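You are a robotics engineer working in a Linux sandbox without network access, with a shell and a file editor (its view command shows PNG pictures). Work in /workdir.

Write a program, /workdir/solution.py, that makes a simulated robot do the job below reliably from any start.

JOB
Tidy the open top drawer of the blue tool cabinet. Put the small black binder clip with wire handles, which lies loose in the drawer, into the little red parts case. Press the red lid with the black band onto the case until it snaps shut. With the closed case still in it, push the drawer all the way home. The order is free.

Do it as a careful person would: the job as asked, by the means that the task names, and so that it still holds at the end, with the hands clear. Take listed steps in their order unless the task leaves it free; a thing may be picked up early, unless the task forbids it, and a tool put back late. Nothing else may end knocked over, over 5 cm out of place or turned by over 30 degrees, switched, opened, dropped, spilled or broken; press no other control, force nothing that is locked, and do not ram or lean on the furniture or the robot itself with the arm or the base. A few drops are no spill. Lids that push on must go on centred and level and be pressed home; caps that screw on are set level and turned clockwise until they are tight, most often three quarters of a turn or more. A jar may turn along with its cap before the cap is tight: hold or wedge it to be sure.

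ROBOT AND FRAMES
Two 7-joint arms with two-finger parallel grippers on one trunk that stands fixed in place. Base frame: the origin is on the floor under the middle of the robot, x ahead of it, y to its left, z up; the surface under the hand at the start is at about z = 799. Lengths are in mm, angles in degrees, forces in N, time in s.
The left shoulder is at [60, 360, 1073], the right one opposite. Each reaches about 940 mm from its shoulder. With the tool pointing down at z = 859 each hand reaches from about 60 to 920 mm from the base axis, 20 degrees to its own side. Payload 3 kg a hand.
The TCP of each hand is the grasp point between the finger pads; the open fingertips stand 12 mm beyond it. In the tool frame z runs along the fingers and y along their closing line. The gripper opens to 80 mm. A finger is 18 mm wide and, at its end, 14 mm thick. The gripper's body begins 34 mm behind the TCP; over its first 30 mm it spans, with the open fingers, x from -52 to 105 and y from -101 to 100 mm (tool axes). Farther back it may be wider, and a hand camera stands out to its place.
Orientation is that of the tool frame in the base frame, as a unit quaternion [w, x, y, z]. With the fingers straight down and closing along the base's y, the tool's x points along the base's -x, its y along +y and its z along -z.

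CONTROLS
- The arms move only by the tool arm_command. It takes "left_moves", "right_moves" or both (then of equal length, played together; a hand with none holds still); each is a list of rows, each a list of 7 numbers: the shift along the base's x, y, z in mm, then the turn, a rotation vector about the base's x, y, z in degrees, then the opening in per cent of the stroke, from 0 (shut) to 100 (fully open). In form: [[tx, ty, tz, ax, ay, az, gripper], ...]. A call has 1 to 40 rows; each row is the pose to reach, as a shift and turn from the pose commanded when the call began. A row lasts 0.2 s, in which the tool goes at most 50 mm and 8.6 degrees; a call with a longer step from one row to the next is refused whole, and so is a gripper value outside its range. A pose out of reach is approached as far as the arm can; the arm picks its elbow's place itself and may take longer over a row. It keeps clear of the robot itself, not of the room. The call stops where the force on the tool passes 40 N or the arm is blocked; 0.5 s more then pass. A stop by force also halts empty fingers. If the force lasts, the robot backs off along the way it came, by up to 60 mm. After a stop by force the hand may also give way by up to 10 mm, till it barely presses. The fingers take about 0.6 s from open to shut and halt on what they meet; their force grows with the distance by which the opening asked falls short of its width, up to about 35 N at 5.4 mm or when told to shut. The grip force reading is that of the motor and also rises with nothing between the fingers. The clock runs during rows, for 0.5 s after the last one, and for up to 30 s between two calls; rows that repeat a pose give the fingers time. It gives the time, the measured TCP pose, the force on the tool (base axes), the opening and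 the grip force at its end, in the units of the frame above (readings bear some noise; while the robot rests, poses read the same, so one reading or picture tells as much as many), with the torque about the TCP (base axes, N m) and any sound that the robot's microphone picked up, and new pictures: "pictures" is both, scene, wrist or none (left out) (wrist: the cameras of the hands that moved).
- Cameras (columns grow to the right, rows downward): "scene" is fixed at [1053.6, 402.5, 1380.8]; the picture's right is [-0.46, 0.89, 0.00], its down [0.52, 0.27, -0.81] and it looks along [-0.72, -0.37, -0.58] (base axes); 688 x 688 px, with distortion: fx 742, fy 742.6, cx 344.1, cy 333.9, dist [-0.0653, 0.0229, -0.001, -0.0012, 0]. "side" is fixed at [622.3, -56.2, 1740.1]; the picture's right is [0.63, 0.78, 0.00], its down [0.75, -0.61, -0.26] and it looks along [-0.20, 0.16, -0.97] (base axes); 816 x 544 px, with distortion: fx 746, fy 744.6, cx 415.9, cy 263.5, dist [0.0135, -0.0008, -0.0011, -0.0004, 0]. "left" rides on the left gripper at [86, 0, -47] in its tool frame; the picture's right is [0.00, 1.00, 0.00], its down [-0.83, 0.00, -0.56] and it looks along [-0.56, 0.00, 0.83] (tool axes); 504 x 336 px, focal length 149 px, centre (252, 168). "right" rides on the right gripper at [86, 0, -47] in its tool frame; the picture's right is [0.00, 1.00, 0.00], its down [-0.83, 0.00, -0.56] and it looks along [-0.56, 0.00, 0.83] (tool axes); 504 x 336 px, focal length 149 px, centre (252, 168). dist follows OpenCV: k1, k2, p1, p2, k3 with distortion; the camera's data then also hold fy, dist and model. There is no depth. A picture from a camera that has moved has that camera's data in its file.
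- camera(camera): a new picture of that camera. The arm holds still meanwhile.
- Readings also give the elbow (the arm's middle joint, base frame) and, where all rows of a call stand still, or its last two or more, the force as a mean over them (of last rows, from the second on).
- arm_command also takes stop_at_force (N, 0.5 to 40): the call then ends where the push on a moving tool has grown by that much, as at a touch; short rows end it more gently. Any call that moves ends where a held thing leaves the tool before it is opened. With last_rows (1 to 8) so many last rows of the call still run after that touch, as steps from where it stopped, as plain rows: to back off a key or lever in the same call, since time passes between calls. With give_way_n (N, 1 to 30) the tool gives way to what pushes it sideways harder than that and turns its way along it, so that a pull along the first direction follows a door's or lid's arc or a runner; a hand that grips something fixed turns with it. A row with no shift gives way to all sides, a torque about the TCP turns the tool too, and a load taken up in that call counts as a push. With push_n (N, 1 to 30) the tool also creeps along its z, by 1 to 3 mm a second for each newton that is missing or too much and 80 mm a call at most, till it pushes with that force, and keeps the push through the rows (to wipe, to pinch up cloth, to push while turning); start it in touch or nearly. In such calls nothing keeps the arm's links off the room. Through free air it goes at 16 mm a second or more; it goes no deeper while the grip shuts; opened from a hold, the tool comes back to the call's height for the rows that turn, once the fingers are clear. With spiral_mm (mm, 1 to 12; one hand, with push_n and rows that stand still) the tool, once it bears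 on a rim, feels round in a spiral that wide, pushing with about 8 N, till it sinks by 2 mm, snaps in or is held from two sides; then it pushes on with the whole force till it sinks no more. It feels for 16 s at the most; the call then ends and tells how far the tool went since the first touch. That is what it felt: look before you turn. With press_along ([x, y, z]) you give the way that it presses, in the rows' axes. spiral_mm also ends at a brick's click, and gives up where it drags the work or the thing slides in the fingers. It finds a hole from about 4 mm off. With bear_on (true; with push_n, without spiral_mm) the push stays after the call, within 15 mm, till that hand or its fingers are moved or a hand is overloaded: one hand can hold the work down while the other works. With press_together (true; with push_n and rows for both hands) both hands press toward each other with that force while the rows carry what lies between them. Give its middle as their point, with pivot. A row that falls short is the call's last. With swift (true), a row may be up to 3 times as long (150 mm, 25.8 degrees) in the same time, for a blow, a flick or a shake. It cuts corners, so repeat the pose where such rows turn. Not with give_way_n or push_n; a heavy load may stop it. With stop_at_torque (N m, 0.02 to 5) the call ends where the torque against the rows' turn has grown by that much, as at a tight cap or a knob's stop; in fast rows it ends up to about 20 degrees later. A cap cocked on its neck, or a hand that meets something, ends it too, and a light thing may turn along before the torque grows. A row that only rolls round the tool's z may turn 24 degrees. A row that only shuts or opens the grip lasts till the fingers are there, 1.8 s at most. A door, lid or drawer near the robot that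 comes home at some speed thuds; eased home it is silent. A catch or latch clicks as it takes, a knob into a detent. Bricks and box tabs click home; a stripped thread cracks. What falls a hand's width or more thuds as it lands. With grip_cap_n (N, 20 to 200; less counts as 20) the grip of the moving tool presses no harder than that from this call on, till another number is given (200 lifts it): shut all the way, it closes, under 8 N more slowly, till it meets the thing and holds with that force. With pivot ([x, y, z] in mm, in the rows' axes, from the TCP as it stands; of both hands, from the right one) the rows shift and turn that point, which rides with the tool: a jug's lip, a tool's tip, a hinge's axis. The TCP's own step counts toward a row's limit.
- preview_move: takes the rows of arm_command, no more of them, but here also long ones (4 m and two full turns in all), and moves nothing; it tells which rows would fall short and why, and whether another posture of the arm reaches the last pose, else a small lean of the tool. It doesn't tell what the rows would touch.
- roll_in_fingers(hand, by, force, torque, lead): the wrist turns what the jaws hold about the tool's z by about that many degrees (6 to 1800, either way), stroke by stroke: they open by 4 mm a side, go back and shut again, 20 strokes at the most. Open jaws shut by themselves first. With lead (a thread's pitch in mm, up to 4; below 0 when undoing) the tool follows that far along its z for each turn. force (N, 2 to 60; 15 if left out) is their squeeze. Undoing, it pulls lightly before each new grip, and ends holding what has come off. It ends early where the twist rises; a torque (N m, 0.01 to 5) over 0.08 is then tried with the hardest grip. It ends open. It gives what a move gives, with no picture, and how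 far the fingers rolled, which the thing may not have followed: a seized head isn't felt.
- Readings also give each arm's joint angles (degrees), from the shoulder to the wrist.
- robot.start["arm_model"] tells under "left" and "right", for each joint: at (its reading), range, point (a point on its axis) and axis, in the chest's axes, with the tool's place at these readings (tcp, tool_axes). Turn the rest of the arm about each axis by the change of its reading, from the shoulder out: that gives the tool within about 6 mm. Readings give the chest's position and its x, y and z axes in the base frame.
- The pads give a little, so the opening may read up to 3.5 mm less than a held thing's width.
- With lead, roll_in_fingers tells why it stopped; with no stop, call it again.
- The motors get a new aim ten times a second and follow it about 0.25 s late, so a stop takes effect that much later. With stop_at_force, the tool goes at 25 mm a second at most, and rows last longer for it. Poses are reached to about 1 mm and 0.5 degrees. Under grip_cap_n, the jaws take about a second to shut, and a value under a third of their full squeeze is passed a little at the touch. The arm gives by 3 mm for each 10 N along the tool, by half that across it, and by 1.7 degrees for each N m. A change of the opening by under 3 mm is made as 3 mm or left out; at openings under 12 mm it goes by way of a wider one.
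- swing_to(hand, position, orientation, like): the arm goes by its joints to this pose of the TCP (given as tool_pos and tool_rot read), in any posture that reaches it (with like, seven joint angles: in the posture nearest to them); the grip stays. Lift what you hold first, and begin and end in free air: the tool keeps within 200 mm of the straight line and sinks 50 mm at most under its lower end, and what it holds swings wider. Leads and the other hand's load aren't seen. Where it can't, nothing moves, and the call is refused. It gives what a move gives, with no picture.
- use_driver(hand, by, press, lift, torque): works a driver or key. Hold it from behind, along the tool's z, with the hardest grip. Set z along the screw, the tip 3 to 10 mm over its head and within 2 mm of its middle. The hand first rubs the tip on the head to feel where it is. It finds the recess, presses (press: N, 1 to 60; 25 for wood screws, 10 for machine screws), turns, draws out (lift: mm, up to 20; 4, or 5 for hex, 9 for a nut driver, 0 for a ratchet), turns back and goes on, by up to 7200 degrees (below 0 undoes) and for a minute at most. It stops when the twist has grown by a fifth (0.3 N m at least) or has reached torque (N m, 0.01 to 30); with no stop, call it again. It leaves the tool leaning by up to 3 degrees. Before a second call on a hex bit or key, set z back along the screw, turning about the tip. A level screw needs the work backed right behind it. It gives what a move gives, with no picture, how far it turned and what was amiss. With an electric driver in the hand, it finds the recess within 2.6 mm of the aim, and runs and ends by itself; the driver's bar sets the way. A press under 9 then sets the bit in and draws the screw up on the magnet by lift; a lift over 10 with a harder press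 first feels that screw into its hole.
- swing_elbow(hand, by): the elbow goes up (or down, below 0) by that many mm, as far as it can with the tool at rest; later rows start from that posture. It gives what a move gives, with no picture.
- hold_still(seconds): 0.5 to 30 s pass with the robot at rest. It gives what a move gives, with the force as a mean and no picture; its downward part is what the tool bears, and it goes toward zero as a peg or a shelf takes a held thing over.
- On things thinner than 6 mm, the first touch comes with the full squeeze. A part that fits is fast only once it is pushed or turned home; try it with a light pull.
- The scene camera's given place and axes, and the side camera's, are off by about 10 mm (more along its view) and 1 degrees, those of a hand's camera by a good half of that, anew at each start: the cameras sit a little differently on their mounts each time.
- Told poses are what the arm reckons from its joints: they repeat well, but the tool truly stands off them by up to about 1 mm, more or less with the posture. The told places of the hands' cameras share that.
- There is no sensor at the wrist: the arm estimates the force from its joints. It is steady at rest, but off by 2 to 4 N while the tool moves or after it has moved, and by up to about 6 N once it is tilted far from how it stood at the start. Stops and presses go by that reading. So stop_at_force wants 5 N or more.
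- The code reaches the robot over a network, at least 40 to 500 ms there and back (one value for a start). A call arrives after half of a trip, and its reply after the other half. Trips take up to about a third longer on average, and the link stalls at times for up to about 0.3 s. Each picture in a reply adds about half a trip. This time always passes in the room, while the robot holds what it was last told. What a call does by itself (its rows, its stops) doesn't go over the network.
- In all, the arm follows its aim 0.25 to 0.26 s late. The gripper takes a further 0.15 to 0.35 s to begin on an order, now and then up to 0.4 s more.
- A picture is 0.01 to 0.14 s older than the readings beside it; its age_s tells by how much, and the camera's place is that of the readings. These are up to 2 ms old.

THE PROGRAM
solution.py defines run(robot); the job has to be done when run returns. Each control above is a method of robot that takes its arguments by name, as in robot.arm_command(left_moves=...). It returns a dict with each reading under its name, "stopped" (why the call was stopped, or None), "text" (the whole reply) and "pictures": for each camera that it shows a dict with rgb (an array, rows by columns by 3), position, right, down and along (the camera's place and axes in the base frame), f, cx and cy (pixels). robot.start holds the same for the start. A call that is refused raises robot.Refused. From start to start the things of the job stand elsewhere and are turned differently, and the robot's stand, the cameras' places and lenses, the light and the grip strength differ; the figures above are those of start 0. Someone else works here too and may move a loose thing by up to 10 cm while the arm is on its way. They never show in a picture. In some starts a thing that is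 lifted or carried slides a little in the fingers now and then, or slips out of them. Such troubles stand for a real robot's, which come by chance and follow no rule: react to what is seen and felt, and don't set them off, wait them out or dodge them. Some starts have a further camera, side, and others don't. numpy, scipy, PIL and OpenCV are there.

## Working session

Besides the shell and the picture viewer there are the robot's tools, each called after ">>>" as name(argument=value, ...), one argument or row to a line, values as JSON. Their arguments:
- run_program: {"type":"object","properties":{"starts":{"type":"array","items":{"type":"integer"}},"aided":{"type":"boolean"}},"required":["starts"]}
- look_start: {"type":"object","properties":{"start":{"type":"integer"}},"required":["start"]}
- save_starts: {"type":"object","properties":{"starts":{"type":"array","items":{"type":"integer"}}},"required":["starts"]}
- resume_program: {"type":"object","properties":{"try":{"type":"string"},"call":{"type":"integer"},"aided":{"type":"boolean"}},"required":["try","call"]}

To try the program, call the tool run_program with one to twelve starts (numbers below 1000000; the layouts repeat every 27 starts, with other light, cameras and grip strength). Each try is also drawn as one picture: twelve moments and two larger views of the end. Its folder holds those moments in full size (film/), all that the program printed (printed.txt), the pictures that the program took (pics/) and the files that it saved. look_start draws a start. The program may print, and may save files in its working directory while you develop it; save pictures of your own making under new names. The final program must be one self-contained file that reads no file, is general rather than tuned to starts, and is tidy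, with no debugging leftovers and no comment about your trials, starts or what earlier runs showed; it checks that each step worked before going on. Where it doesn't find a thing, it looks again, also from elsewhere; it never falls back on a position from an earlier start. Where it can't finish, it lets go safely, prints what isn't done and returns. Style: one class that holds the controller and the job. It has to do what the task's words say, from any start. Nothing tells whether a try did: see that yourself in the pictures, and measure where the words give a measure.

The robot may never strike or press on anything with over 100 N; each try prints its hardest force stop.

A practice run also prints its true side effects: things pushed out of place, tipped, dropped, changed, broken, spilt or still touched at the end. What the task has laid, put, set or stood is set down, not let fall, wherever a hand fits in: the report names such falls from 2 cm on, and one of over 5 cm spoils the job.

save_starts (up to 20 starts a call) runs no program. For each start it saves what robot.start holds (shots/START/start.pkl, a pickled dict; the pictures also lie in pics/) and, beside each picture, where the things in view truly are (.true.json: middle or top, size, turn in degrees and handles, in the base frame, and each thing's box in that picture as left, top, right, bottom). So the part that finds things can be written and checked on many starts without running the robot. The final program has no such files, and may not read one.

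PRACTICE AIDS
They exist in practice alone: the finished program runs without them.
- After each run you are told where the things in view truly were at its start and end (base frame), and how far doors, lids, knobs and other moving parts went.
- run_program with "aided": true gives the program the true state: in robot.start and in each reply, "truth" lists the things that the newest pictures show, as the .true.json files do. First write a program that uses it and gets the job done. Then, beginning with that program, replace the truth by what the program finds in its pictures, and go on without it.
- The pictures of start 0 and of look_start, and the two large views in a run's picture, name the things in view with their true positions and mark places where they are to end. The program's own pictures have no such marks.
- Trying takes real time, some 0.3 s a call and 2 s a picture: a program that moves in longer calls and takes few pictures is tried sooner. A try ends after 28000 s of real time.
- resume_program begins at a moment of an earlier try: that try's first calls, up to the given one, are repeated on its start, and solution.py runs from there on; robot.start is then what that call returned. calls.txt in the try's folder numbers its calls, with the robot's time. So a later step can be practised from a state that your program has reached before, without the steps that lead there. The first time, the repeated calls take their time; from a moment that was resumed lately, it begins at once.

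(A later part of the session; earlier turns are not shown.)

```bash
cd /workdir; sed -n 930,1390p solution.py
```

```text
                self.approach(plan)
                views.append(self.look(plan.hand))
        return views

    def screens(self, name):
        """Blocks that may hide a thing: the furniture, the other red thing and whatever is held."""
        blocks = [self.block(place, *self.outline(other)) for other, place in self.things.items()
                  if other not in (name, "clip")]
        for hand, arm in self.arms.items():
            if arm.load is not None:
                pose = self.measured(hand)
                blocks.append((pose[:3], self.tool_axes(pose), arm.load[:, :3].min(0) - 2, arm.load[:, :3].max(0) + 2))
        return self.furniture_blocks() + blocks

    def fit_red(self, name, views, place):
        """Fit the case or the lid near a place. Gives the place and which points of the outline agree."""
        shape, level = ("lid", self.RIM) if name == "case" and self.done["lid"] else (name, 0)

        def parts_at(values):
            return self.red_parts(shape, *self.block(np.r_[values[:2], place[2] + level, values[2]], 0, 0)[:2])

        blocks = self.screens(name) if place[2] == self.FLOOR else self.furniture_blocks()
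        values, agreeing = self.fit(views, parts_at, place[[0, 1, 3]], (5, 5, 2), (5, 4, 2), blocks)
        return np.r_[values[:2], place[2], values[2]], agreeing

    def locate_red(self, name, views, expected=None):
        """The likeliest place of the case or the lid, and the share of its outline that the views bear out."""
        shape, levels = ("lid", [self.RIM]) if self.done["lid"] else (name, [0, self.RIM] if name == "lid" else [0])
        frame, half = self.floor_window()
        starts = [] if expected is None else [(expected, 0.1)]
        for level in levels:
            blocks = self.furniture_blocks() if level else self.screens(name)
            score, place = self.scan(views, self.red_template(shape), frame + (0, 0, level, 0), half, 4,
                                     range(0, 180, 8), blocks)
            if score > 0.55:
                place = self.scan(views, self.red_template(shape), place, (6, 6), 1.5, range(-6, 7, 2), blocks)[1]
                starts.append((place - (0, 0, level * self.done["lid"], 0), 0))
        best = (0, None)
        for start, favour in starts:
            place, agreeing = self.fit_red(name, views, start)
            best = max(best, (agreeing.sum() / (len(agreeing) + 4) + favour, place), key=itemgetter(0))
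        return best

    def locate_clip(self, views, frame, half, stance, yaws=range(0, 360, 10)):
        """The score and the place of the clip's best match in a window, for one stance."""
        on_floor = frame[2] == self.FLOOR
        blocks = self.screens("clip") if on_floor else self.furniture_blocks() + self.case_walls()
        _, place = self.scan(views, self.clip_template(stance, 2), frame, half, 2, yaws, blocks)
        score, place = self.scan(views, self.clip_template(stance, 1), place, (4, 4), 1, range(-8, 9, 2), blocks)
        return score - (0 if on_floor else self.EDGE_SCORE), place

    def case_walls(self):
        low, high = self.outline("case")
        return [self.block(self.things["case"], np.where(np.arange(3) == axis, side, low),
                           np.where(np.arange(3) == axis, side, high))
                for axis in (0, 1) for side in (low[axis], high[axis])]

    def examine_clip(self, views, frame, half, stances):
        """The score and the place of the clip's best match in a window. Notes the stance that fits best."""
        score, place, self.stance = max(((*self.locate_clip(views, frame, half, stance), stance) for stance in stances),
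                                        key=itemgetter(0))
        self.size["clip"] = np.ptp(np.vstack([points for points, *_ in self.clip_lines(self.stance, 1)]), axis=0)
        return score, place

    def sight(self, name, views):
        """Pick out a thing in the views and make sure of it from close by. Tells whether it is known now."""
        if name == "clip":
            score, place = self.locate_clip(views, *self.floor_window(), "lying")
            if self.lifted:  # it may have fallen onto the lid
                top = self.things["lid"] + (0, 0, self.LID_TOP, 0)
                score, place = max((score, place), self.locate_clip(views, top, (50, 30), "lying"), key=itemgetter(0))
            if score < 0.14:
                return False
            views[:] = self.close_views(place[:3] + (0, 0, 8), 3, 33)
            stances = self.STANCES if self.touched and place[2] == self.FLOOR else ["lying"]
            score, place = self.examine_clip(views, np.r_[place[:3], self.drawer[3]], (40, 40), stances)
        else:
            score, place = self.locate_red(name, views)
            if place is None:
                return False
            views[:] = self.close_views(place[:3] + (0, 0, self.size[name][2]), 1, 8) or views
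            score, place = self.locate_red(name, views, place)
        if score > self.SURE[name] and abs(self.into_frame(self.drawer, place[:3])[1]) < self.HALF_WIDTH:
            self.things[name] = place
        elif name == "lid" and score > 0.25 and self.held and not self.snapped:
            self.slide_off(place)
            raise RuntimeError("the lid does not lie flat")
        return name in self.things

    def find(self, name, views=None):
        """Search for a thing, from more and more places."""
        views = list(views or self.look_around())
        further = self.tour()
        while not self.sight(name, views):
            views.append(next(further, None))
            if views[-1] is None:
                self.open_wider()
                raise RuntimeError(f"the {name} is nowhere to be seen")

    def doubt(self, name):
        """Forget where a thing is, unless it has been doubted at this very place and found there again."""
        if name not in self.doubted or abs(self.doubted[name] - self.things[name])[:2].max() > 4:
            self.doubted[name] = self.things.pop(name)
            raise RuntimeError(f"the {name} is no longer where it was")

    def check_red_things(self, views, names=("case", "lid")):
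        for name in set(names) & set(self.things):
            agreeing = self.fit_red(name, views, self.things[name])[1]
            if len(agreeing) > 30 and agreeing.mean() < 0.35:
                self.doubt(name)

    def confirm(self, name, view):
        """Where a thing stands in a new view; a setback if it, or a thing near it, has gone."""
        expected = self.things[name]
        if name == "clip":
            score, place = self.locate_clip([view], expected, (0, 0), self.stance, [0])[0], expected
            rival = self.locate_clip([view], np.r_[expected[:3], self.drawer[3]], (110, 110), self.stance)[0]
            seen = score > max(0.14, 0.65 * rival) or self.stance != "lying"  # upright, one view shows too little
        else:
            score, place = self.locate_red(name, [view], expected)
            hidden = any(arm.load is not None for arm in self.arms.values())
            seen = score > self.SURE[name] / (1 + hidden)
            place = expected if hidden and score < 0.75 and abs(place - expected).max() < 8 else place
        if seen:
            self.things[name] = place
        else:
            self.doubt(name)
        self.check_red_things([view], {"case", "lid"} - {name})
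        return self.things[name]

    def look_into_case(self):
        """Tells whether the clip is in the case. It counts as stowed unless it stands upright there."""
        views = self.close_views(self.things["case"][:3] + (0, 0, 23), 2, 12)
        case = self.confirm("case", views[-1]) if views else self.things["case"]
        mouth = self.grid(case + (0, 0, self.RIM, 0), (38, 18), 1.0)
        grey = [(self.tint("grey", cv2.GaussianBlur(self.top_view(view, mouth), (0, 0), 1)) > 0)
                & self.visible(view, mouth, self.furniture_blocks()) for view in views]
        if not any(cells.sum() > 35 for cells in grey):
            return False
        low, _ = self.examine_clip(views, case + (0, 0, 3, 0), (30, 10), ["lying", "side"])
        upright, place = self.examine_clip(views, case + (0, 0, 3, 0), (30, 10), ["standing"])
        self.done["clip"] = bool(upright < low + 0.08)
        if not self.done["clip"]:
            self.things["clip"] = place
        return True

    def seat_pose(self, view, hand, grip, place):
        """The pose that sets the lid, as it now sits in the fingers, squarely on the case."""
        pose = self.measured(hand)
        tool = self.tool_axes(pose)
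        offset = (place[:3] - grip.pose[:3]) @ self.tool_axes(grip.pose)

        def parts_at(values):
            axes = Rotation.from_euler("ZY", (pose[3] + values[4], pose[4] - grip.pose[4] + values[3]), degrees=True)
            return self.red_parts("lid", pose[:3] + tool @ (offset + values[:3]), axes.as_matrix())

        fits = [self.fit([view], parts_at, np.zeros(5), (4, 1, 3, 3, 0.5), reaches, self.furniture_blocks())
                for reaches in ((4, 2), (14, 8, 4, 2))]
        values, agreeing = max(fits, key=lambda fit: fit[1].sum())
        if agreeing.sum() < 0.5 * len(agreeing) or abs(values[3]) > 15:
            raise RuntimeError("the lid sits askew in the fingers")
        case = self.things["case"]
        seat = np.r_[case[:3] + (0, 0, self.RIM), pose[3] + self.wrap(case[3] - pose[3] - values[4], 180),
                     grip.pose[4] - values[3], 0]
        seat[:3] -= self.tool_axes(seat) @ (offset + values[:3])
        return seat

    def find_drawer(self, views):
        """Draw the hands back and find the drawer. While a part of it is in doubt, look from farther back."""
        while True:
            if self.steps_back:
                change = self.steps_back.pop(0)
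                for hand, arm in self.arms.items():
                    self.slide(hand, arm.pose + change, stop_at_force=8)
                views += self.look_around()
            self.spot_drawer(views)
            self.calibrate(views)
            self.spot_drawer(views)
            shares = self.fit_drawer(views)
            if shares.min() > self.SURE["drawer"] or not self.steps_back:
                break
        if np.median(shares) < 1.5 * self.SURE["drawer"]:
            raise RuntimeError("the drawer is nowhere to be seen")
        self.steps_back.clear()

    def survey(self):
        """Measure the drawer, the cameras and the things, and note where the case stands at first."""
        views = self.overview
        self.find_drawer(views)
        views += self.tour()
        self.marks = self.calibrate(views)
        if self.fit_drawer(views).min() < self.SURE["drawer"]:
            raise RuntimeError("the drawer does not lie where it was expected")
        for count in range(len(self.robot.start["pictures"]), len(views) + 1):
            score, place = self.locate_red("case", views[:count])
            if score > 0.45:
                break
        else:
            self.find("case", views)
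            place = self.things["case"]
        self.case_home = np.r_[self.into_frame(self.drawer, place[:3]), place[3] - self.drawer[3]]
        for name in ("lid", "case", "clip"):
            self.find(name, views)

    # ------------------------------------------------------------------ ways to take hold

    def tip_pose(self, point, yaw, pitch):
        """Pose whose pads flank the point, with the lowest corner of the fingertips at its height."""
        sin, cos = np.sin(np.radians(pitch)), np.cos(np.radians(pitch))
        back = self.turned((6 * sin, 0, self.TIP * cos + self.FINGER_HALF_WIDTH * abs(sin)), yaw)
        return np.r_[point + back, yaw, pitch, 0]

    @staticmethod
    def lean_cost(pitch):
        return 0.5 * pitch if pitch > 0 else -0.8 * pitch

    def grips(self, name, place):
        """Options for gripping a thing, with the width that the jaws should then read."""
        if name == "clip":
            spot, width = self.CLIP_GRIPS[self.stance]
            spots = [(spot, 90 + skew, width, width + 26, abs(skew)) for skew in (0, -15, 15)]
            pitches = (0, 10, 20, 30, -10, -20)
        elif name == "lid":
            spots = [((0, 0, 3), 0, 52, opening, cost) for opening, cost in ((76, 0), (66, 10))]
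            pitches = (0, 10, 20, -10)
        else:
            spots = [((x, 0, 22), 0, 50, 70, abs(x) / 3) for x in (0, -25, 25)]
            if not self.done["lid"]:
                spots += [((x, 0, 27), 90, 3, 22, 15) for x in (-43.5, 43.5)]
                spots += [((x, y, 27), 0, 3, 20, 25) for x in (0, -22, 22) for y in (-23.5, 23.5)]
            pitches = (0, 15, 30, 42, -15, -25)
        return [SimpleNamespace(pose=self.tip_pose(self.from_frame(place, spot), place[3] + yaw + flip, pitch),
                                opening=opening, width=width, cost=cost + self.lean_cost(pitch))
                for (spot, yaw, width, opening, cost), flip, pitch in product(spots, (0, 180), pitches)]

    def load_balls(self, name, place, pose):
        """Balls in the tool frame that outline a thing at its place, held with this pose."""
        low, high = self.outline(name)
        points = np.array(list(product(*map(np.linspace, low, high, (5, 4, 2)))))
        return np.c_[(self.from_frame(place, points) - pose[:3]) @ self.tool_axes(pose), np.zeros(len(points))]

    def carried(self, pose, place, to):
        """The pose that takes a thing, held with the given pose, from its place to another."""
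        return np.r_[self.from_frame(to, self.into_frame(place, pose[:3])), pose[3] + to[3] - place[3], pose[4:]]

    def deliveries(self, name, grip, place, case):
        """Options for bringing the clip or the lid, held as in grip, to the mouth of the case."""
        if name == "lid":
            poses = [self.carried(grip.pose, place, case + (0, 0, self.RIM, flip)) for flip in (0, 180)]
        else:
            ahead = np.sign(self.into_frame(grip.pose[:4], place[:3])[0])
            spot = (ahead * (self.CLIP_BODY_Y - 3), 0, self.RIM + 2.5)
            poses = [self.tip_pose(self.from_frame(case + (0, 0, 0, flip), spot), case[3] + flip, grip.pose[4])
                     for flip in (0, 180)]
        return [SimpleNamespace(pose=pose, opening=grip.width + 12, cost=0) for pose in poses]

    def plan_delivery(self, name, grip, place):
        with self.supposing(name, None):
            return self.best(self.deliveries(name, grip, place, self.things["case"]), touch=("case",),
                             hands=(grip.hand,), load=self.load_balls(name, place, grip.pose), rise=28)

    def plan_grips(self, name, hands=HANDS):
        place, boxes = self.things[name], self.obstacles()
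        support = min(boxes.keys() - {name}, key=lambda other: self.distance(place[:3], boxes[other]))
        return self.plans(self.grips(name, place), touch=(name, support), hands=hands, rise=65)

    def plan_transfer(self, name):
        """A grip on the clip or the lid from which it can also be brought to the case."""
        place = self.things[name]
        for grip in islice(self.plan_grips(name), 10):
            if self.plan_delivery(name, grip, place):
                return grip
        return None

    # ------------------------------------------------------------------ handling

    def close_in(self, name, plan):
        """Come down over a thing in two stages, looking at it. Gives the pose for where it lies now."""
        planned = self.things[name]
        self.approach(plan)
        pose = plan.pose
        for share in (1.0, 0.45):
            self.travel(plan.hand, [pose + share * (plan.hover - plan.pose)])
            place = self.confirm(name, self.look(plan.hand))
            place[3] = planned[3] + self.wrap(place[3] - planned[3], 360 if name == "clip" else 180)
            pose = self.carried(plan.pose, planned, place)
            if abs(place - planned).max() > 12 or self.hand_room(pose, plan.opening, plan.touch)[0] < self.MARGIN - 2:
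                self.travel(plan.hand, [plan.hover])
                raise RuntimeError(f"the {name} does not lie where it was expected")
        self.set_grip(plan.hand, plan.opening)
        self.touched |= name == "clip"
        return pose

    def pick_up(self, name, grip, lift):
        """Grip a thing and lift it. Gives the place that it was taken from."""
        hand = grip.hand
        way = grip.hover - grip.pose
        grip.pose = self.close_in(name, grip)
        place = self.things.pop(name)
        if self.slide(hand, grip.pose, stop_at_force=8):
            self.set_grip(hand, 0)
        if not -4 < self.gap(hand) - grip.width < 3 or self.gap(hand) < 0.7:
            self.set_grip(hand, grip.opening)
            self.move(hand, grip.pose + way, 15)
            raise RuntimeError(f"the {name} was not gripped properly")
        self.held = (name, grip, place)
        self.lifted |= name == "clip"
        self.arms[hand].load = self.load_balls(name, place, grip.pose)
        self.move(hand, grip.pose + way * lift / way[2], 12)
        self.check_load(name, grip)
        return place

    def check_load(self, name, grip):
        if abs(self.gap(grip.hand) - grip.width) > 4 or self.gap(grip.hand) < 0.7:
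            raise RuntimeError(f"the {name} has slipped out of the fingers")

    def let_go(self, hand, opening):
        self.set_grip(hand, opening)
        if self.gap(hand) < opening - 8:
            self.set_grip(hand, max(self.gap(hand) - 4, 0))
        self.arms[hand].load = None

    def leave(self, plan):
        """Let go and rise the way that the plan came down, past its hover pose if there is ample room."""
        arm = self.arms[plan.hand]
        self.let_go(plan.hand, plan.opening)
        beyond = arm.pose + 1.5 * (plan.hover - plan.pose)
        ample = self.hand_room(beyond, arm.opening, boxes=self.furniture())[0] > self.TRAVEL_MARGIN
        self.move(plan.hand, beyond if ample else np.r_[plan.hover[:3], arm.pose[3:]], 15)

    def put_down(self, name, grip, place, room=4):
        """Set a held thing down where it was taken from, or on the nearest floor with this much room."""
        shifts = self.turned(list(product(range(-120, 121, 30), range(-120, 121, 30), [0])), self.drawer[3])
        places = np.array([np.r_[place[:2] + shift[:2], self.FLOOR, place[3]] for shift in shifts])
        free = self.room_for(name, places) > room
        plan = self.plan_set_down(name, grip, place, places[free], np.linalg.norm(shifts[free], axis=1))
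        if plan is None:
            raise RuntimeError(f"there is no way to put the {name} down")
        self.set_down(plan)

    def plan_set_down(self, name, grip, start, places, costs):
        options = [SimpleNamespace(pose=self.carried(grip.pose, start, place), opening=grip.opening, cost=cost)
                   for place, cost in zip(places, costs)]
        with self.supposing(name, None):
            return self.best(options, touch=("floor",), hands=(grip.hand,),
                             load=self.load_balls(name, start, grip.pose), rise=36)

    def set_down(self, plan):
        self.approach(plan)
        self.slide(plan.hand, plan.pose, stop_at_force=6)
        self.leave(plan)

    def plan_peek(self, plan):
        """A stop beside a plan's hover pose, from where the load does not hide what lies under it."""
        shifts = [np.r_[self.turned(shift, plan.pose[3]), 0, 0, 0]
                  for shift in ((65, 0, 6), (45, 40, 6), (45, -40, 6), (0, 60, 6), (0, -60, 6), (35, 0, 12))]
        options = [SimpleNamespace(pose=plan.hover + shift, opening=plan.opening, cost=8 * rank,
                                   onward=[-shift, plan.pose - plan.hover - shift])
                   for rank, shift in enumerate(shifts)]
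        return self.best(options, touch=plan.touch, hands=(plan.hand,), load=self.arms[plan.hand].load)

    def bring_to_case(self, name, grip, place):
        """Carry the held thing to near the case's mouth, following the case if it is moved. Gives plan and view."""
        for _ in range(3):
            planned = self.things["case"]
            plan = self.plan_delivery(name, grip, place)
            if plan is None:
                break
            self.approach(self.plan_peek(plan) or plan)
            self.check_load(name, grip)
            view = self.look(grip.hand)
            case = self.confirm("case", view)
            case[3] = planned[3] + self.wrap(case[3] - planned[3], 180)
            if abs(case - planned).max() < 5:
                plan.pose, plan.hover = (self.carried(pose, planned, case) for pose in (plan.pose, plan.hover))
                return plan, view
        raise RuntimeError(f"the case cannot be reached with the {name} in hand")

    def room_for(self, name, places):
        """For each of a thing's possible places, its distance from the walls and the other things."""
        low, high = self.outline(name)
        points = np.array(list(product(np.linspace(low[0], high[0], 5), np.linspace(low[1], high[1], 4), [6])))
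        points = self.from_frame(np.asarray(places)[:, None], points)
        boxes = [box for key, box in self.obstacles().items() if key not in (name, "floor")]
        return self.room_around(np.dstack([points, np.zeros(points.shape[:2])]), boxes)

    def free_shifts(self, name):
        """Shifts that would take a thing to open floor near the case, the best first."""
        place = self.things[name]
        case_v = self.into_frame(self.drawer, self.things["case"][:3])[1]
        goal = self.from_frame(self.drawer, (self.face / 2, np.clip(case_v, -150, 150), 0))
        now = min(self.room_for(name, [place])[0], 4)

        def demerit(shift):
            rooms = self.room_for(name, [place + np.r_[share * shift, 0] for share in np.linspace(0.1, 1, 10)])
            u, v, _ = self.into_frame(self.drawer, place[:3] + shift)
            cramped = max(abs(u - self.face / 2) - 35, 0) + max(abs(v) - 180, 0) + max(35 - rooms[-1], 0)
            return (cramped + 0.25 * np.linalg.norm((place[:3] + shift - goal)[:2])
                    + 0.2 * np.linalg.norm(shift) + 20 * max(now - rooms.min(), 0))

        return sorted((self.turned((length, 0, 0), self.drawer[3] + bearing)
                       for length in (40, 70, 100, 130) for bearing in range(0, 360, 20)), key=demerit)[:16:2]

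    def pinches(self, place):
        """Options for pinching the clip. Along its length the jaws halt early, or its wedge would shoot out."""
        points = np.vstack([points for points, *_ in self.clip_lines(self.stance, 2)])
        anchors = np.array([(0, 0, 34), (0, 0, 2)] if self.stance == "standing" else [(0, 19, 1.5), (0, -15, 1.5)])
        options = []
        for anchor, yaw in product(anchors, range(0, 360, 10)):
            local = self.turned(points - anchor, -yaw)
            span = local[abs(local[:, 0]) < 15, 1]
            point = anchor + self.turned((0, (span.min() + span.max()) / 2, 0), yaw)
            skew, across = abs(self.wrap(yaw, 90)), abs(self.wrap(yaw, 180)) > 45
            options += [SimpleNamespace(pose=self.tip_pose(self.from_frame(place, point), place[3] + yaw, pitch),
                                        opening=min(np.ceil(np.ptp(span) / 10) * 10 + 20, self.STROKE),
                                        pinch=0 if across else np.ptp(span) - 6,
                                        cost=(skew if across else 35 + 2 * skew) + 0.6 * self.lean_cost(pitch))
                        for pitch in self.LEANS]
        return options

    def fingertips(self, point, cost):
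        """Options for bringing the shut fingertips, or one open finger's tip, down to a point."""
        options = []
        for yaw, pitch, side in product(range(0, 360, 15), self.LEANS, (0, -1, 1)):
            pose = np.r_[point, self.drawer[3] + yaw, pitch, 0]
            tip = (-self.FINGER_HALF_WIDTH * np.sign(pitch), side * (self.STROKE + self.FINGER_THICKNESS) / 2, self.TIP)
            pose[:3] -= self.tool_axes(pose) @ tip
            options.append(SimpleNamespace(pose=pose, opening=self.STROKE * abs(side), pinch=None,
                                           cost=cost + 0.6 * self.lean_cost(pitch) + 12 * abs(side)))
        return options

    def presses(self, name, place):
        """Options for setting a fingertip on top of a thing that lies flat."""
        if name == "clip":
            spots = [((0, 14, 6), 0), ((0, 1, 8), 8), ((0, -12, 11), 18)]
            spots += [((side * x, y, z), cost) for side in (-1, 1)
                      for x, y, z, cost in ((6, -14, 12, 30), (7, -1, 8, 30), (6, 10, 6, 45), (6, 23, 5, 45))]
        else:
            top = self.size[name][2]
            spots = [((x, y, top), abs(x) + abs(y)) for x, y in ((0, 0), (0, -10), (0, 10), (-24, 0), (24, 0))]
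        return [option for spot, cost in spots for option in self.fingertips(self.from_frame(place, spot), 30 + cost)]

    def rakes(self, place, shift):
        """Options for a fingertip on the rim of the clip's body, such that it catches the ridge along the shift."""
        spots = self.from_frame(place, [(side * x, y, 0) for side in (-1, 1)
                                        for x in range(10, 23, 3) for y in range(-22, -3, 3)])
        way = np.outer(np.arange(0, 16, 3), shift / np.linalg.norm(shift))
        options = []
        for tip in self.fingertips(np.zeros(3), 0):
            edge = np.outer(np.linspace(-5, 5, 5), self.tool_axes(tip.pose)[:, 1])
            x, y, _ = self.into_frame(place, spots[:, None, None] + way[:, None] + edge).T
            tops = ((abs(x) < 16) * np.interp(y, *self.CLIP_BACK, left=0, right=0)).max(0)
            options += [SimpleNamespace(pose=tip.pose + np.r_[spot + (0, 0, rest), 0, 0, 0], opening=tip.opening,
                                        pinch=None, cost=tip.cost - 10 * climb)
                        for spot, rest, climb in zip(spots, tops[0], tops.max(0) - tops[0]) if rest and climb > 1.5]
        return options

    def wipe(self, hand, shift):
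        """Bear lightly on what lies under the fingertip and draw it along, until the tip slips off to the floor."""
        arm, bearing = self.arms[hand], dict(push_n=6, press_along=[0, 0, -1])
        floor = self.tip_pose(np.array([0, 0, self.FLOOR]), 0, arm.pose[4])[2]
```

```bash
cd /workdir; sed -n 1390,1860p solution.py
```

```text
        floor = self.tip_pose(np.array([0, 0, self.FLOOR]), 0, arm.pose[4])[2]
        self.slide(hand, arm.pose, rest=6, **bearing)
        for goal in self.between([arm.pose, arm.pose + shift], step=25):
            if self.measured(hand)[2] < floor + 2.5 or not self.slide(hand, goal, 5, **bearing):
                break
        self.slide(hand, self.raised(arm.pose, 10))
        arm.pose = self.measured(hand)

    def plan_drag(self, name, options, shifts):
        """A plan for the first of the shifts that one of the options allows."""
        for shift in shifts:
            for option in options:
                option.onward = [np.r_[shift, 0, 0, 0]]
            plan = self.best(options, touch=(name, "floor"), rise=65, tries=12)
            if plan is not None:
                return plan
        return None

    def drag(self, name, options, shifts):
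        """Move a thing over the floor, pinched or under a fingertip. Tells whether there was a way to try."""
        plan = self.plan_drag(name, options, shifts)
        if plan is None:
            return False
        hand, arm, shift = plan.hand, self.arms[plan.hand], plan.onward[0]
        pose = self.close_in(name, plan)
        del self.things[name]
        if self.slide(hand, self.raised(pose, 12 if plan.pinch is None else 5), stop_at_force=8):
            self.slide(hand, self.raised(pose, -5), 2, stop_at_force=5)
            if plan.pinch is None:
                self.wipe(hand, shift)
            else:
                self.slide(hand, self.raised(arm.pose, 0.7))
                self.set_grip(hand, plan.pinch, grip_cap_n=20)
                if self.gap(hand) > 2:
                    self.slide(hand, self.raised(arm.pose + shift, 3), 10, stop_at_force=15)
                self.set_grip(hand, plan.opening, grip_cap_n=200)
        self.withdraw(hand)
        return True

    def draw_out(self, name):
        """Draw the clip or the lid to open floor, in a new way each time."""
        place = self.things[name]
        options = self.pinches(place) if name == "clip" else []
        if name == "lid" or self.stance == "lying":
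            options += self.presses(name, place)
        for option in options:
            option.cost += self.chance.uniform(0, min(15 * self.draws, 60))
        self.draws += 1
        shifts = self.free_shifts(name)
        if not (self.drag(name, options, shifts) or name == "clip" and self.stance == "lying"
                and any(self.drag(name, self.rakes(place, shift), [shift]) for shift in shifts)):
            if np.linalg.norm((self.things["case"] - place)[:2]) > 170:
                del self.things[name]
                raise RuntimeError(f"no hand can get at the {name}")
            self.shift_case(away_from=place)

    def slide_off(self, place):
        """Draw a lid that leans on something toward open floor, so that it comes to lie flat."""
        place[2] = self.FLOOR
        with self.supposing("lid", place):
            plan = self.plan_drag("lid", self.presses("lid", place), self.free_shifts("lid"))
        if plan is not None:
            self.approach(plan)
            self.set_grip(plan.hand, plan.opening)
            self.things.pop("case")
            self.slide(plan.hand, plan.pose, 2, stop_at_force=5)
            self.wipe(plan.hand, plan.onward[0])
            self.withdraw(plan.hand)

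    def lay_down(self):
        """Tip over a clip that stands on its spine or on its side; where it is cramped, draw it out first."""
        place = self.things["clip"]
        aim, thin = ((0, 0, 40), 90) if self.stance == "standing" else ((0, -15, 26), 0)
        options = []
        for skew, flip, behind in product((0, -25, 25, -50, 50), (0, 180), (32, 22)):
            way = self.turned((1, 0, 0), place[3] + thin + skew + flip)
            room = self.room_for("clip", [place + np.r_[45 * way, 0]])[0]
            cost = abs(skew) + 2 * max(50 - room, 0) + 2 * (32 - behind)
            for option in self.fingertips(self.from_frame(place, aim) - behind * way, cost):
                option.onward = [np.r_[(behind + 30) * way, 0, 0, 0]]
                options.append(option)
        plan = self.best(options, touch=("clip",), rise=45)
        if plan is None:
            self.draw_out("clip")
        elif plan.cost < 45 or not self.drag("clip", self.pinches(place), self.free_shifts("clip")):
            self.stroke("clip", plan)

    def sweep(self, side):
        """Pass the fingertips closely over the case, from one end to its middle, to fell what sticks out."""
        case = self.things["case"]
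        way = np.r_[self.turned((-72 * side, 0, 0), case[3]), 0, 0, 0]
        point = self.from_frame(case, (70 * side, 0, self.RIM + 4))
        plan = self.best([SimpleNamespace(pose=self.tip_pose(point, case[3] + yaw, pitch), opening=0, onward=[way],
                                          cost=yaw % 180 / 9 + self.lean_cost(pitch))
                          for yaw, pitch in product(range(0, 360, 45), (0, 15, -15))], touch=("case",), rise=35)
        if plan is not None:
            self.approach(plan)
            self.set_grip(plan.hand, 0)
            self.move(plan.hand, plan.pose, stop_at_force=8)
            self.slide(plan.hand, plan.pose + way, 6)
            self.withdraw(plan.hand, 35)

    def fish_out(self):
        """Take a clip that stands upright in the case by its wires, and set it on the floor."""
        self.jammed = True
        grip = next(self.plan_grips("clip"), None)
        if grip is None:
            del self.things["clip"]
            raise RuntimeError("the clip stands upright in the case")
        self.put_down("clip", grip, self.pick_up("clip", grip, 55), room=55)
        self.jammed = False

    def stroke(self, name, plan):
        """Lower the fingertips beside or into a thing and move it along with them."""
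        pose, way = self.close_in(name, plan), plan.onward[0]
        del self.things[name]
        if self.slide(plan.hand, pose, stop_at_force=8):
            self.slide(plan.hand, pose + way, 6)
            self.slide(plan.hand, self.arms[plan.hand].pose - 7 * way / np.linalg.norm(way))
        self.withdraw(plan.hand, 60)

    def withdraw(self, hand, height=55.0):
        """Lift the hand clear of the things on the floor: straight up, backward, or out from under the cabinet."""
        arm, boxes = self.arms[hand], self.furniture()
        up, outward = np.array([0, 0, height]), self.turned((-35, 0, 0), self.drawer[3])
        ways = [[up], [-height * self.tool_axes(arm.pose)[:, 2]]]
        ways += [[share * up, share * up + outward, up + outward] for share in (0.7, 0.5, 0.3, 0)]
        routes = [[arm.pose + np.r_[shift, 0, 0, 0] for shift in way] for way in ways]
        need = min(self.MARGIN, self.hand_room(arm.pose, arm.opening, ("floor",), boxes=boxes)[0]) - 1
        rooms = [self.hand_room(self.between([arm.pose, *stops], step=6), arm.opening, ("floor",), boxes=boxes).min()
                 for stops in routes]
        for goal in routes[np.minimum(rooms, need).argmax()]:
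            self.move(hand, goal, 15)

    def roomy_places(self, away_from):
        """Places for the case at which the lid can be put on, those nearest to its home first."""
        home = self.home_of_case()
        places = np.array([home + np.r_[self.turned((du, dv, 0), self.drawer[3]), turn] for du, dv, turn in product(
            range(-168, 169, 12), range(-240, 241, 12), (0, -10, 10, -20, 20))])
        u, v, _ = self.into_frame(self.drawer, places[:, :3]).T
        cost = np.linalg.norm(places[:, :2] - home[:2], axis=1) + 1.2 * abs(places[:, 3] - home[3])
        inside = (abs(u - self.face / 2) < 105) & (abs(v) < 230)
        if away_from is not None:
            now = np.linalg.norm((self.things["case"] - away_from)[:2])
            inside &= np.linalg.norm((places - away_from)[:, :2], axis=1) > now + 60
        places = places[inside][np.argsort(cost[inside])]
        places = places[self.room_for("case", places) > 24]
        with self.supposing("clip", None):
            grips = [grip for hand in self.HANDS for grip in islice(self.plan_grips("lid", (hand,)), 2)]
        tried = []
        for place in places:
            if len(tried) < 25 and all(abs(place - other).max() > 18 for other in tried):
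                hands = self.hands_with_room(place)
                tried += [place] if hands else []
                with self.supposing("case", place):
                    fits = any(self.plan_delivery("lid", grip, self.things["lid"])
                               for grip in grips if grip.hand in hands)
                if fits:
                    yield place

    def hands_with_room(self, case):
        """The hands that would have ample room and reach over the case at this place."""
        top = self.from_frame(case, (0, 0, self.RIM + 3))
        poses = np.array([self.tip_pose(top, case[3] + flip, pitch) for flip in (0, 180) for pitch in (0, 10, 20, -10)])
        roomy = poses[self.hand_room(poses, 66, boxes=self.furniture()) > 12]
        return [hand for hand in self.HANDS if any(self.aimed(hand, pose)[1] < 20 for pose in roomy)]

    def carry_case(self, places, costs):
        """Set the case down at the cheapest of the places that a hand can bring it to. Tells whether there was one."""
        start = self.things["case"]
        places = [np.r_[place[:3], start[3] + self.wrap(place[3] - start[3], 180)] for place in places]
        plans = [(grip, self.plan_set_down("case", grip, start, places, costs))
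                 for grip in islice(self.plan_grips("case"), 6 if places else 0)]
        grips = sorted(((grip.cost / 2 + plan.cost, grip) for grip, plan in plans if plan), key=itemgetter(0))
        if grips:
            grip = grips[0][1]
            plan = self.plan_set_down("case", grip, self.pick_up("case", grip, 22), places, costs)
            if plan is None:
                raise RuntimeError("there is no way to set the case down")
            self.set_down(plan)
        return bool(grips)

    def shift_case(self, away_from=None):
        """Set the case down where the lid can be put on; if it cannot be gripped, hook it out first."""
        places = list(islice(self.roomy_places(away_from), 5))
        if not self.carry_case(places, 15 * np.arange(len(places))):
            self.hook_case()

    def hook_case(self):
        """Draw the case toward open floor with the shut fingertips inside it."""
        case = self.things["case"]
        for shift in self.free_shifts("case"):
            way = np.r_[shift * (min(np.linalg.norm(shift), 50) + 18) / np.linalg.norm(shift), 0, 0, 0]
            options = [SimpleNamespace(pose=self.tip_pose(self.from_frame(case, (x, 0, 26)),
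                                                          self.drawer[3] + yaw, pitch),
                                       opening=0, onward=[way], cost=abs(x) + self.lean_cost(pitch))
                       for x, yaw, pitch in product((0, -20, 20), range(0, 360, 15), (0, 15, 30, -15))]
            plan = self.best(options, touch=("case",), rise=45, tries=12)
            if plan is not None:
                self.stroke("case", plan)
                return
        raise RuntimeError("there is no way to move the case to a place with more room")

    def home_of_case(self):
        return np.r_[self.from_frame(self.drawer, self.case_home[:3]), self.drawer[3] + self.case_home[3]]

    def return_case(self):
        """Bring the shut case back to where it stood at first: carried if a hand has room there, else drawn."""
        case, home = self.things["case"], self.home_of_case()
        home[:3] -= self.turned((self.JOLT, 0, 0), self.drawer[3])
        off, twist = np.linalg.norm((home - case)[:2]), abs(self.wrap(home[3] - case[3], 180))
        self.done["case"] = bool(off < 35 and twist < 23)
        if self.done["case"]:
            return
        places = home + np.array(list(product(range(-96, 97, 8), range(-96, 97, 8), [0], (0, -9, 9, -18, 18))))
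        places = places[self.room_for("case", places) > 4]
        gaps = np.linalg.norm((places - home)[:, :2], axis=1)
        costs = gaps + abs(places[:, 3] - home[3]) / 2
        near, nearer = gaps < 30, gaps < (off - 12 if twist < 23 else 96)
        ends = [home[:3] + self.turned((radius, 0, 0), bearing)
                for radius, bearings in ((0, [0]), (16, range(0, 360, 90)), (28, range(0, 360, 45)))
                for bearing in bearings]
        shifts = [end - case[:3] for end in ends if self.room_for("case", [np.r_[end, case[3]]])[0] > 4]
        if not (self.carry_case(places[near], costs[near]) or self.make_way("case")
                or twist < 23 and self.drag("case", self.presses("case", case), shifts)
                or self.carry_case(places[nearer], costs[nearer])):
            self.done["case"] = bool(off < 44 and twist < 28)
            if not self.done["case"]:
                raise RuntimeError("the case cannot be brought back to its place")

    @contextmanager
    def supposing(self, name, place):
        """Plan for a while as if a thing stood at another place, or were away."""
        things = self.things
        self.things = {key: value for key, value in (things | {name: place}).items() if value is not None}
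        try:
            yield
        finally:
            self.things = things

    # ------------------------------------------------------------------ the job

    def open_wider(self):
        """Draw the drawer further out, with the shut fingertips behind its front. Tells whether it could."""
        gain, slack = self.WIDEST - self.face, 10
        way = np.r_[self.turned((-gain - slack, 0, 0), self.drawer[3]), 0, 0, 0]
        options = [SimpleNamespace(pose=np.r_[self.from_frame(self.drawer, (self.FINGER_HALF_WIDTH + slack, v, 908)),
                                              self.drawer[3] + yaw, 0, 0], opening=0, cost=abs(v) / 10, onward=[way])
                   for v, yaw in product(range(-240, 241, 60), (0, 180))]
        plan = self.best(options, touch=("front wall", "panel", "handle"), rise=55) if gain > 15 else None
        if plan is None:
            return False
        self.approach(plan)
        self.set_grip(plan.hand, 0)
        self.move(plan.hand, plan.pose, 15, stop_at_force=8)
        self.slide(plan.hand, plan.pose + way, 3, stop_at_force=25)
        self.note_slide(slack - np.linalg.norm((self.measured(plan.hand) - plan.pose)[:2]))
        self.move(plan.hand, self.arms[plan.hand].pose - way * slack / (gain + slack))
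        self.withdraw(plan.hand)
        self.look_around()
        return True

    def make_way(self, *names):
        """Open the drawer wider if one of these things lies near the cabinet. Tells whether it did."""
        rearmost = max(self.into_frame(self.drawer, self.things[name][:3])[0] for name in names)
        return rearmost > self.face - 90 and self.open_wider()

    def prepare_case(self):
        """See to it that the lid can be taken and brought to the case. Gives that grip, if it can."""
        with self.supposing("clip", None):
            grip = self.plan_transfer("lid")
            within_reach = grip or next(self.plan_grips("lid"), None)
        if grip is None and not self.make_way("lid", "case"):
            if within_reach:
                self.shift_case()
            else:
                self.draw_out("lid")
        return grip

    def stow_clip(self):
        if self.prepare_case() is None:
            return
        grip = None if self.stance == "standing" else self.plan_transfer("clip")
        if grip is None:
            if not self.make_way("clip", "case"):
                self.draw_out("clip") if self.stance == "lying" else self.lay_down()
            return
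        plan, _ = self.bring_to_case("clip", grip, self.pick_up("clip", grip, 55))
        self.move(grip.hand, plan.hover, 15)
        self.slide(grip.hand, plan.pose, stop_at_force=6)
        if self.measured(grip.hand)[2] - plan.pose[2] > 5:
            self.move(grip.hand, plan.hover, 15)
            raise RuntimeError("the clip does not go into the case")
        self.leave(plan)

    def fit_lid(self):
        grip = self.prepare_case()
        if grip is None:
            return
        hand = grip.hand
        place = self.pick_up("lid", grip, 55 if self.things["lid"][2] == self.FLOOR else 28)
        early = 0
        for nudge in ((0, 0), (0, 0), (2, 0), (-2, 0), (0, 2), (0, -2)):
            plan, view = self.bring_to_case("lid", grip, place)
            seat = self.seat_pose(view, hand, grip, place) + np.r_[self.turned((*nudge, 0), plan.pose[3]), 0, 0, 0]
            plan.pose, plan.hover = seat, seat + plan.hover - plan.pose
            self.move(hand, plan.hover, 15)
            if not self.lower_lid(hand, seat):
                early += 1
            elif self.press_home(hand):
                self.snapped = True
                self.leave(plan)
                return
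            self.move(hand, plan.hover, 10)
            if early == 2:
                break
        self.jammed, self.done["clip"] = True, False
        raise RuntimeError("the lid does not snap on; the clip may be in its way")

    def check_lid(self):
        """After the snap: see that the lid sits on the case, which from then on counts as one thing with it."""
        self.find("lid", self.close_views(self.things["case"][:3] + (0, 0, self.RIM), 1, 8))
        if self.things["lid"][2] > self.FLOOR:
            self.things["case"] = self.things.pop("lid") - (0, 0, self.RIM, 0)
            self.size["case"] = np.add(self.SIZE["lid"], (0, 0, self.RIM))
            self.done["lid"] = True
        self.snapped = False

    def lower_lid(self, hand, seat):
        """Lower the lid until it touches. Tells whether it came down as far as its seat."""
        arm = self.arms[hand]
        near = self.raised(seat, 5)
        self.sounds.clear()
        if self.slide(hand, near, 3, stop_at_force=6):
            self.slide(hand, arm.pose + near - self.measured(hand))
            self.slide(hand, self.raised(arm.pose, -14), 2, stop_at_force=5)
        return self.measured(hand)[2] < near[2]

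    def press_home(self, hand):
        """Press the lid harder step by step. Tells whether it snapped."""
        arm, touch = self.arms[hand], self.measured(hand)
        for _ in range(10):
            drift = np.r_[(self.measured(hand) - touch)[:2], 0, 0, 0, 0]
            if not self.slide(hand, self.raised(arm.pose - drift, -3), 1.5, rest=2) or self.heard("snap"):
                break
        self.slide(hand, self.raised(self.measured(hand), 0.5), 5)
        return self.heard("snap")

    def plan_push(self, stroke, travel):
        """A plan for pushing the drawer's handle, with the lean that the hand takes on before it nears the oven."""
        front = self.DRAWER["handle"][0][0]
        cabinet = {name: box for name, box in self.furniture().items() if name in self.CABINET}
        options = [SimpleNamespace(pose=np.r_[self.from_frame(self.drawer, (front - 32, v, 921)),
                                              self.drawer[3] + yaw, sign * first, 0],
                                   lean=np.r_[0, 0, 0, 0, sign * (last - first), 0], opening=0,
                                   cost=abs(v) / 8 + abs(last - 22) + abs(last - first) / 2 + yaw / 12)
                   for v, (yaw, sign), (first, last) in product(
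                       range(-240, 241, 80), ((0, -1), (180, 1)),
                       ((22, 22), (15, 15), (32, 32), (0, 22), (0, 15), (-15, 15), (-15, 22)))]
        for plan in self.plans(options, rise=50, tries=120):
            path = self.between([plan.pose, plan.pose + stroke * 40,
                                 plan.pose + plan.lean + stroke * max(travel / 2, 41),
                                 plan.pose + plan.lean + stroke * (travel + 22)])
            track = self.follow(plan.hand, self.joints(plan.hand),
                                np.vstack([self.between([self.arms[plan.hand].pose, *plan.stops, plan.pose]), path]))
            if (track is not None and self.hand_room(path, 0, boxes=cabinet).min() > self.MARGIN
                    and self.arm_room(plan.hand, track[-len(path):], cabinet).min() > self.ARM_MARGIN):
                return plan
        raise RuntimeError("no hand can push the drawer home")

    def shut_drawer(self):
        """Push the drawer home by its handle, after a last look at the case."""
        stroke = np.r_[self.turned((1, 0, 0), self.drawer[3]), 0, 0, 0]
        travel = self.face - self.DRAWER["panel"][0][0]
        plan = self.plan_push(stroke, travel)
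        hand, leaning = plan.hand, plan.pose + plan.lean
        self.approach(plan)
        self.move(hand, plan.pose, 15)
        self.done["case"] = False
        self.check_red_things(self.look_around())
        self.done["case"] = True
        lead = (self.finger_balls(0, 1)[:, :3] @ self.tool_axes(leaning).T @ stroke[:3]).max() + 2
        home = leaning + stroke * (travel + 32 - lead)
        for goal, step in ((plan.pose + stroke * 40, 5), (leaning + stroke * travel / 2, 12),
                           (home - stroke * 45, 12), (home - stroke * 8, 4)):
            if ((goal - self.arms[hand].pose) @ stroke > 0 and (home - goal) @ stroke > 7
                    and not self.slide(hand, goal, step)):
                break
        self.slide(hand, home + stroke * 5, 2, stop_at_force=10)
        short = (home - self.measured(hand)) @ stroke
        self.move(hand, self.arms[hand].pose - stroke * 60, 15)
        self.note_slide(travel - max(short, 0))
        self.things.clear()
        self.done["drawer"] = bool(short < 4)

    def free_hands(self):
        """Put down whatever is still held, lift the hands clear of the loose things and unwind the shoulders."""
        for hand, arm in self.arms.items():
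            if arm.load is not None:
                self.note(self.robot.hold_still(seconds=1))
                if self.gap(hand) > 0.7:
                    self.put_down(*self.held)
                arm.load = None
            if arm.pose[2] < self.FLOOR + 60:
                self.withdraw(hand, self.FLOOR + 70 - arm.pose[2])
            if abs(self.joints(hand)[[0, 2]]).max() > 110:
                with suppress(RuntimeError):
                    self.park(hand)

    def take_stock(self):
        """Find again whatever has been handled, or has moved."""
        if self.snapped:
            self.check_lid()
        if "case" not in self.things and not self.done["case"]:
            self.find("case")
        if "lid" not in self.things and not self.done["lid"]:
            self.find("lid")
        if "clip" not in self.things and not self.done["clip"]:
            if self.jammed:
                self.sweep(1)
                self.sweep(-1)
                self.jammed = False
            if not (self.lifted and self.look_into_case()):
                self.find("clip")

    def step(self):
        """Do the next thing that the job needs."""
        if self.case_home is None:
            self.survey()
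        self.free_hands()
        self.take_stock()
        if not self.done["clip"]:
            upright_in_case = self.stance == "standing" and self.things["clip"][2] > self.FLOOR
            self.fish_out() if upright_in_case else self.stow_clip()
        elif not self.done["lid"]:
            self.fit_lid()
        elif not self.done["case"]:
            self.return_case()
        else:
            self.shut_drawer()

    def give_up(self):
        """Let go of whatever is held and take the hands away, as far as that can be done."""
        with suppress(*self.troubles):
            self.free_hands()
        for hand, arm in self.arms.items():
            with suppress(*self.troubles):
                if arm.load is not None:
                    self.slide(hand, self.raised(arm.pose, self.FLOOR - arm.pose[2]), stop_at_force=6)
                    self.let_go(hand, self.held[1].opening)
                    self.withdraw(hand)
                self.park(hand)

    def run(self):
        setbacks = Counter()
        for _ in range(50):
            try:
                self.step()
            except self.troubles as setback:
                print("Setback:", setback)
                setbacks[str(setback)] += 1
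            if self.done["drawer"] or self.knocks > 2 or max(setbacks.values(), default=0) > 4:
                break
        if not self.done["drawer"]:
            self.give_up()
        undone = [words for key, words in self.GOALS.items() if not self.done[key]]
        print("Not done: " + ", ".join(undone) if undone else "The job is done.")


def run(robot):
    DrawerTidier(robot).run()
```

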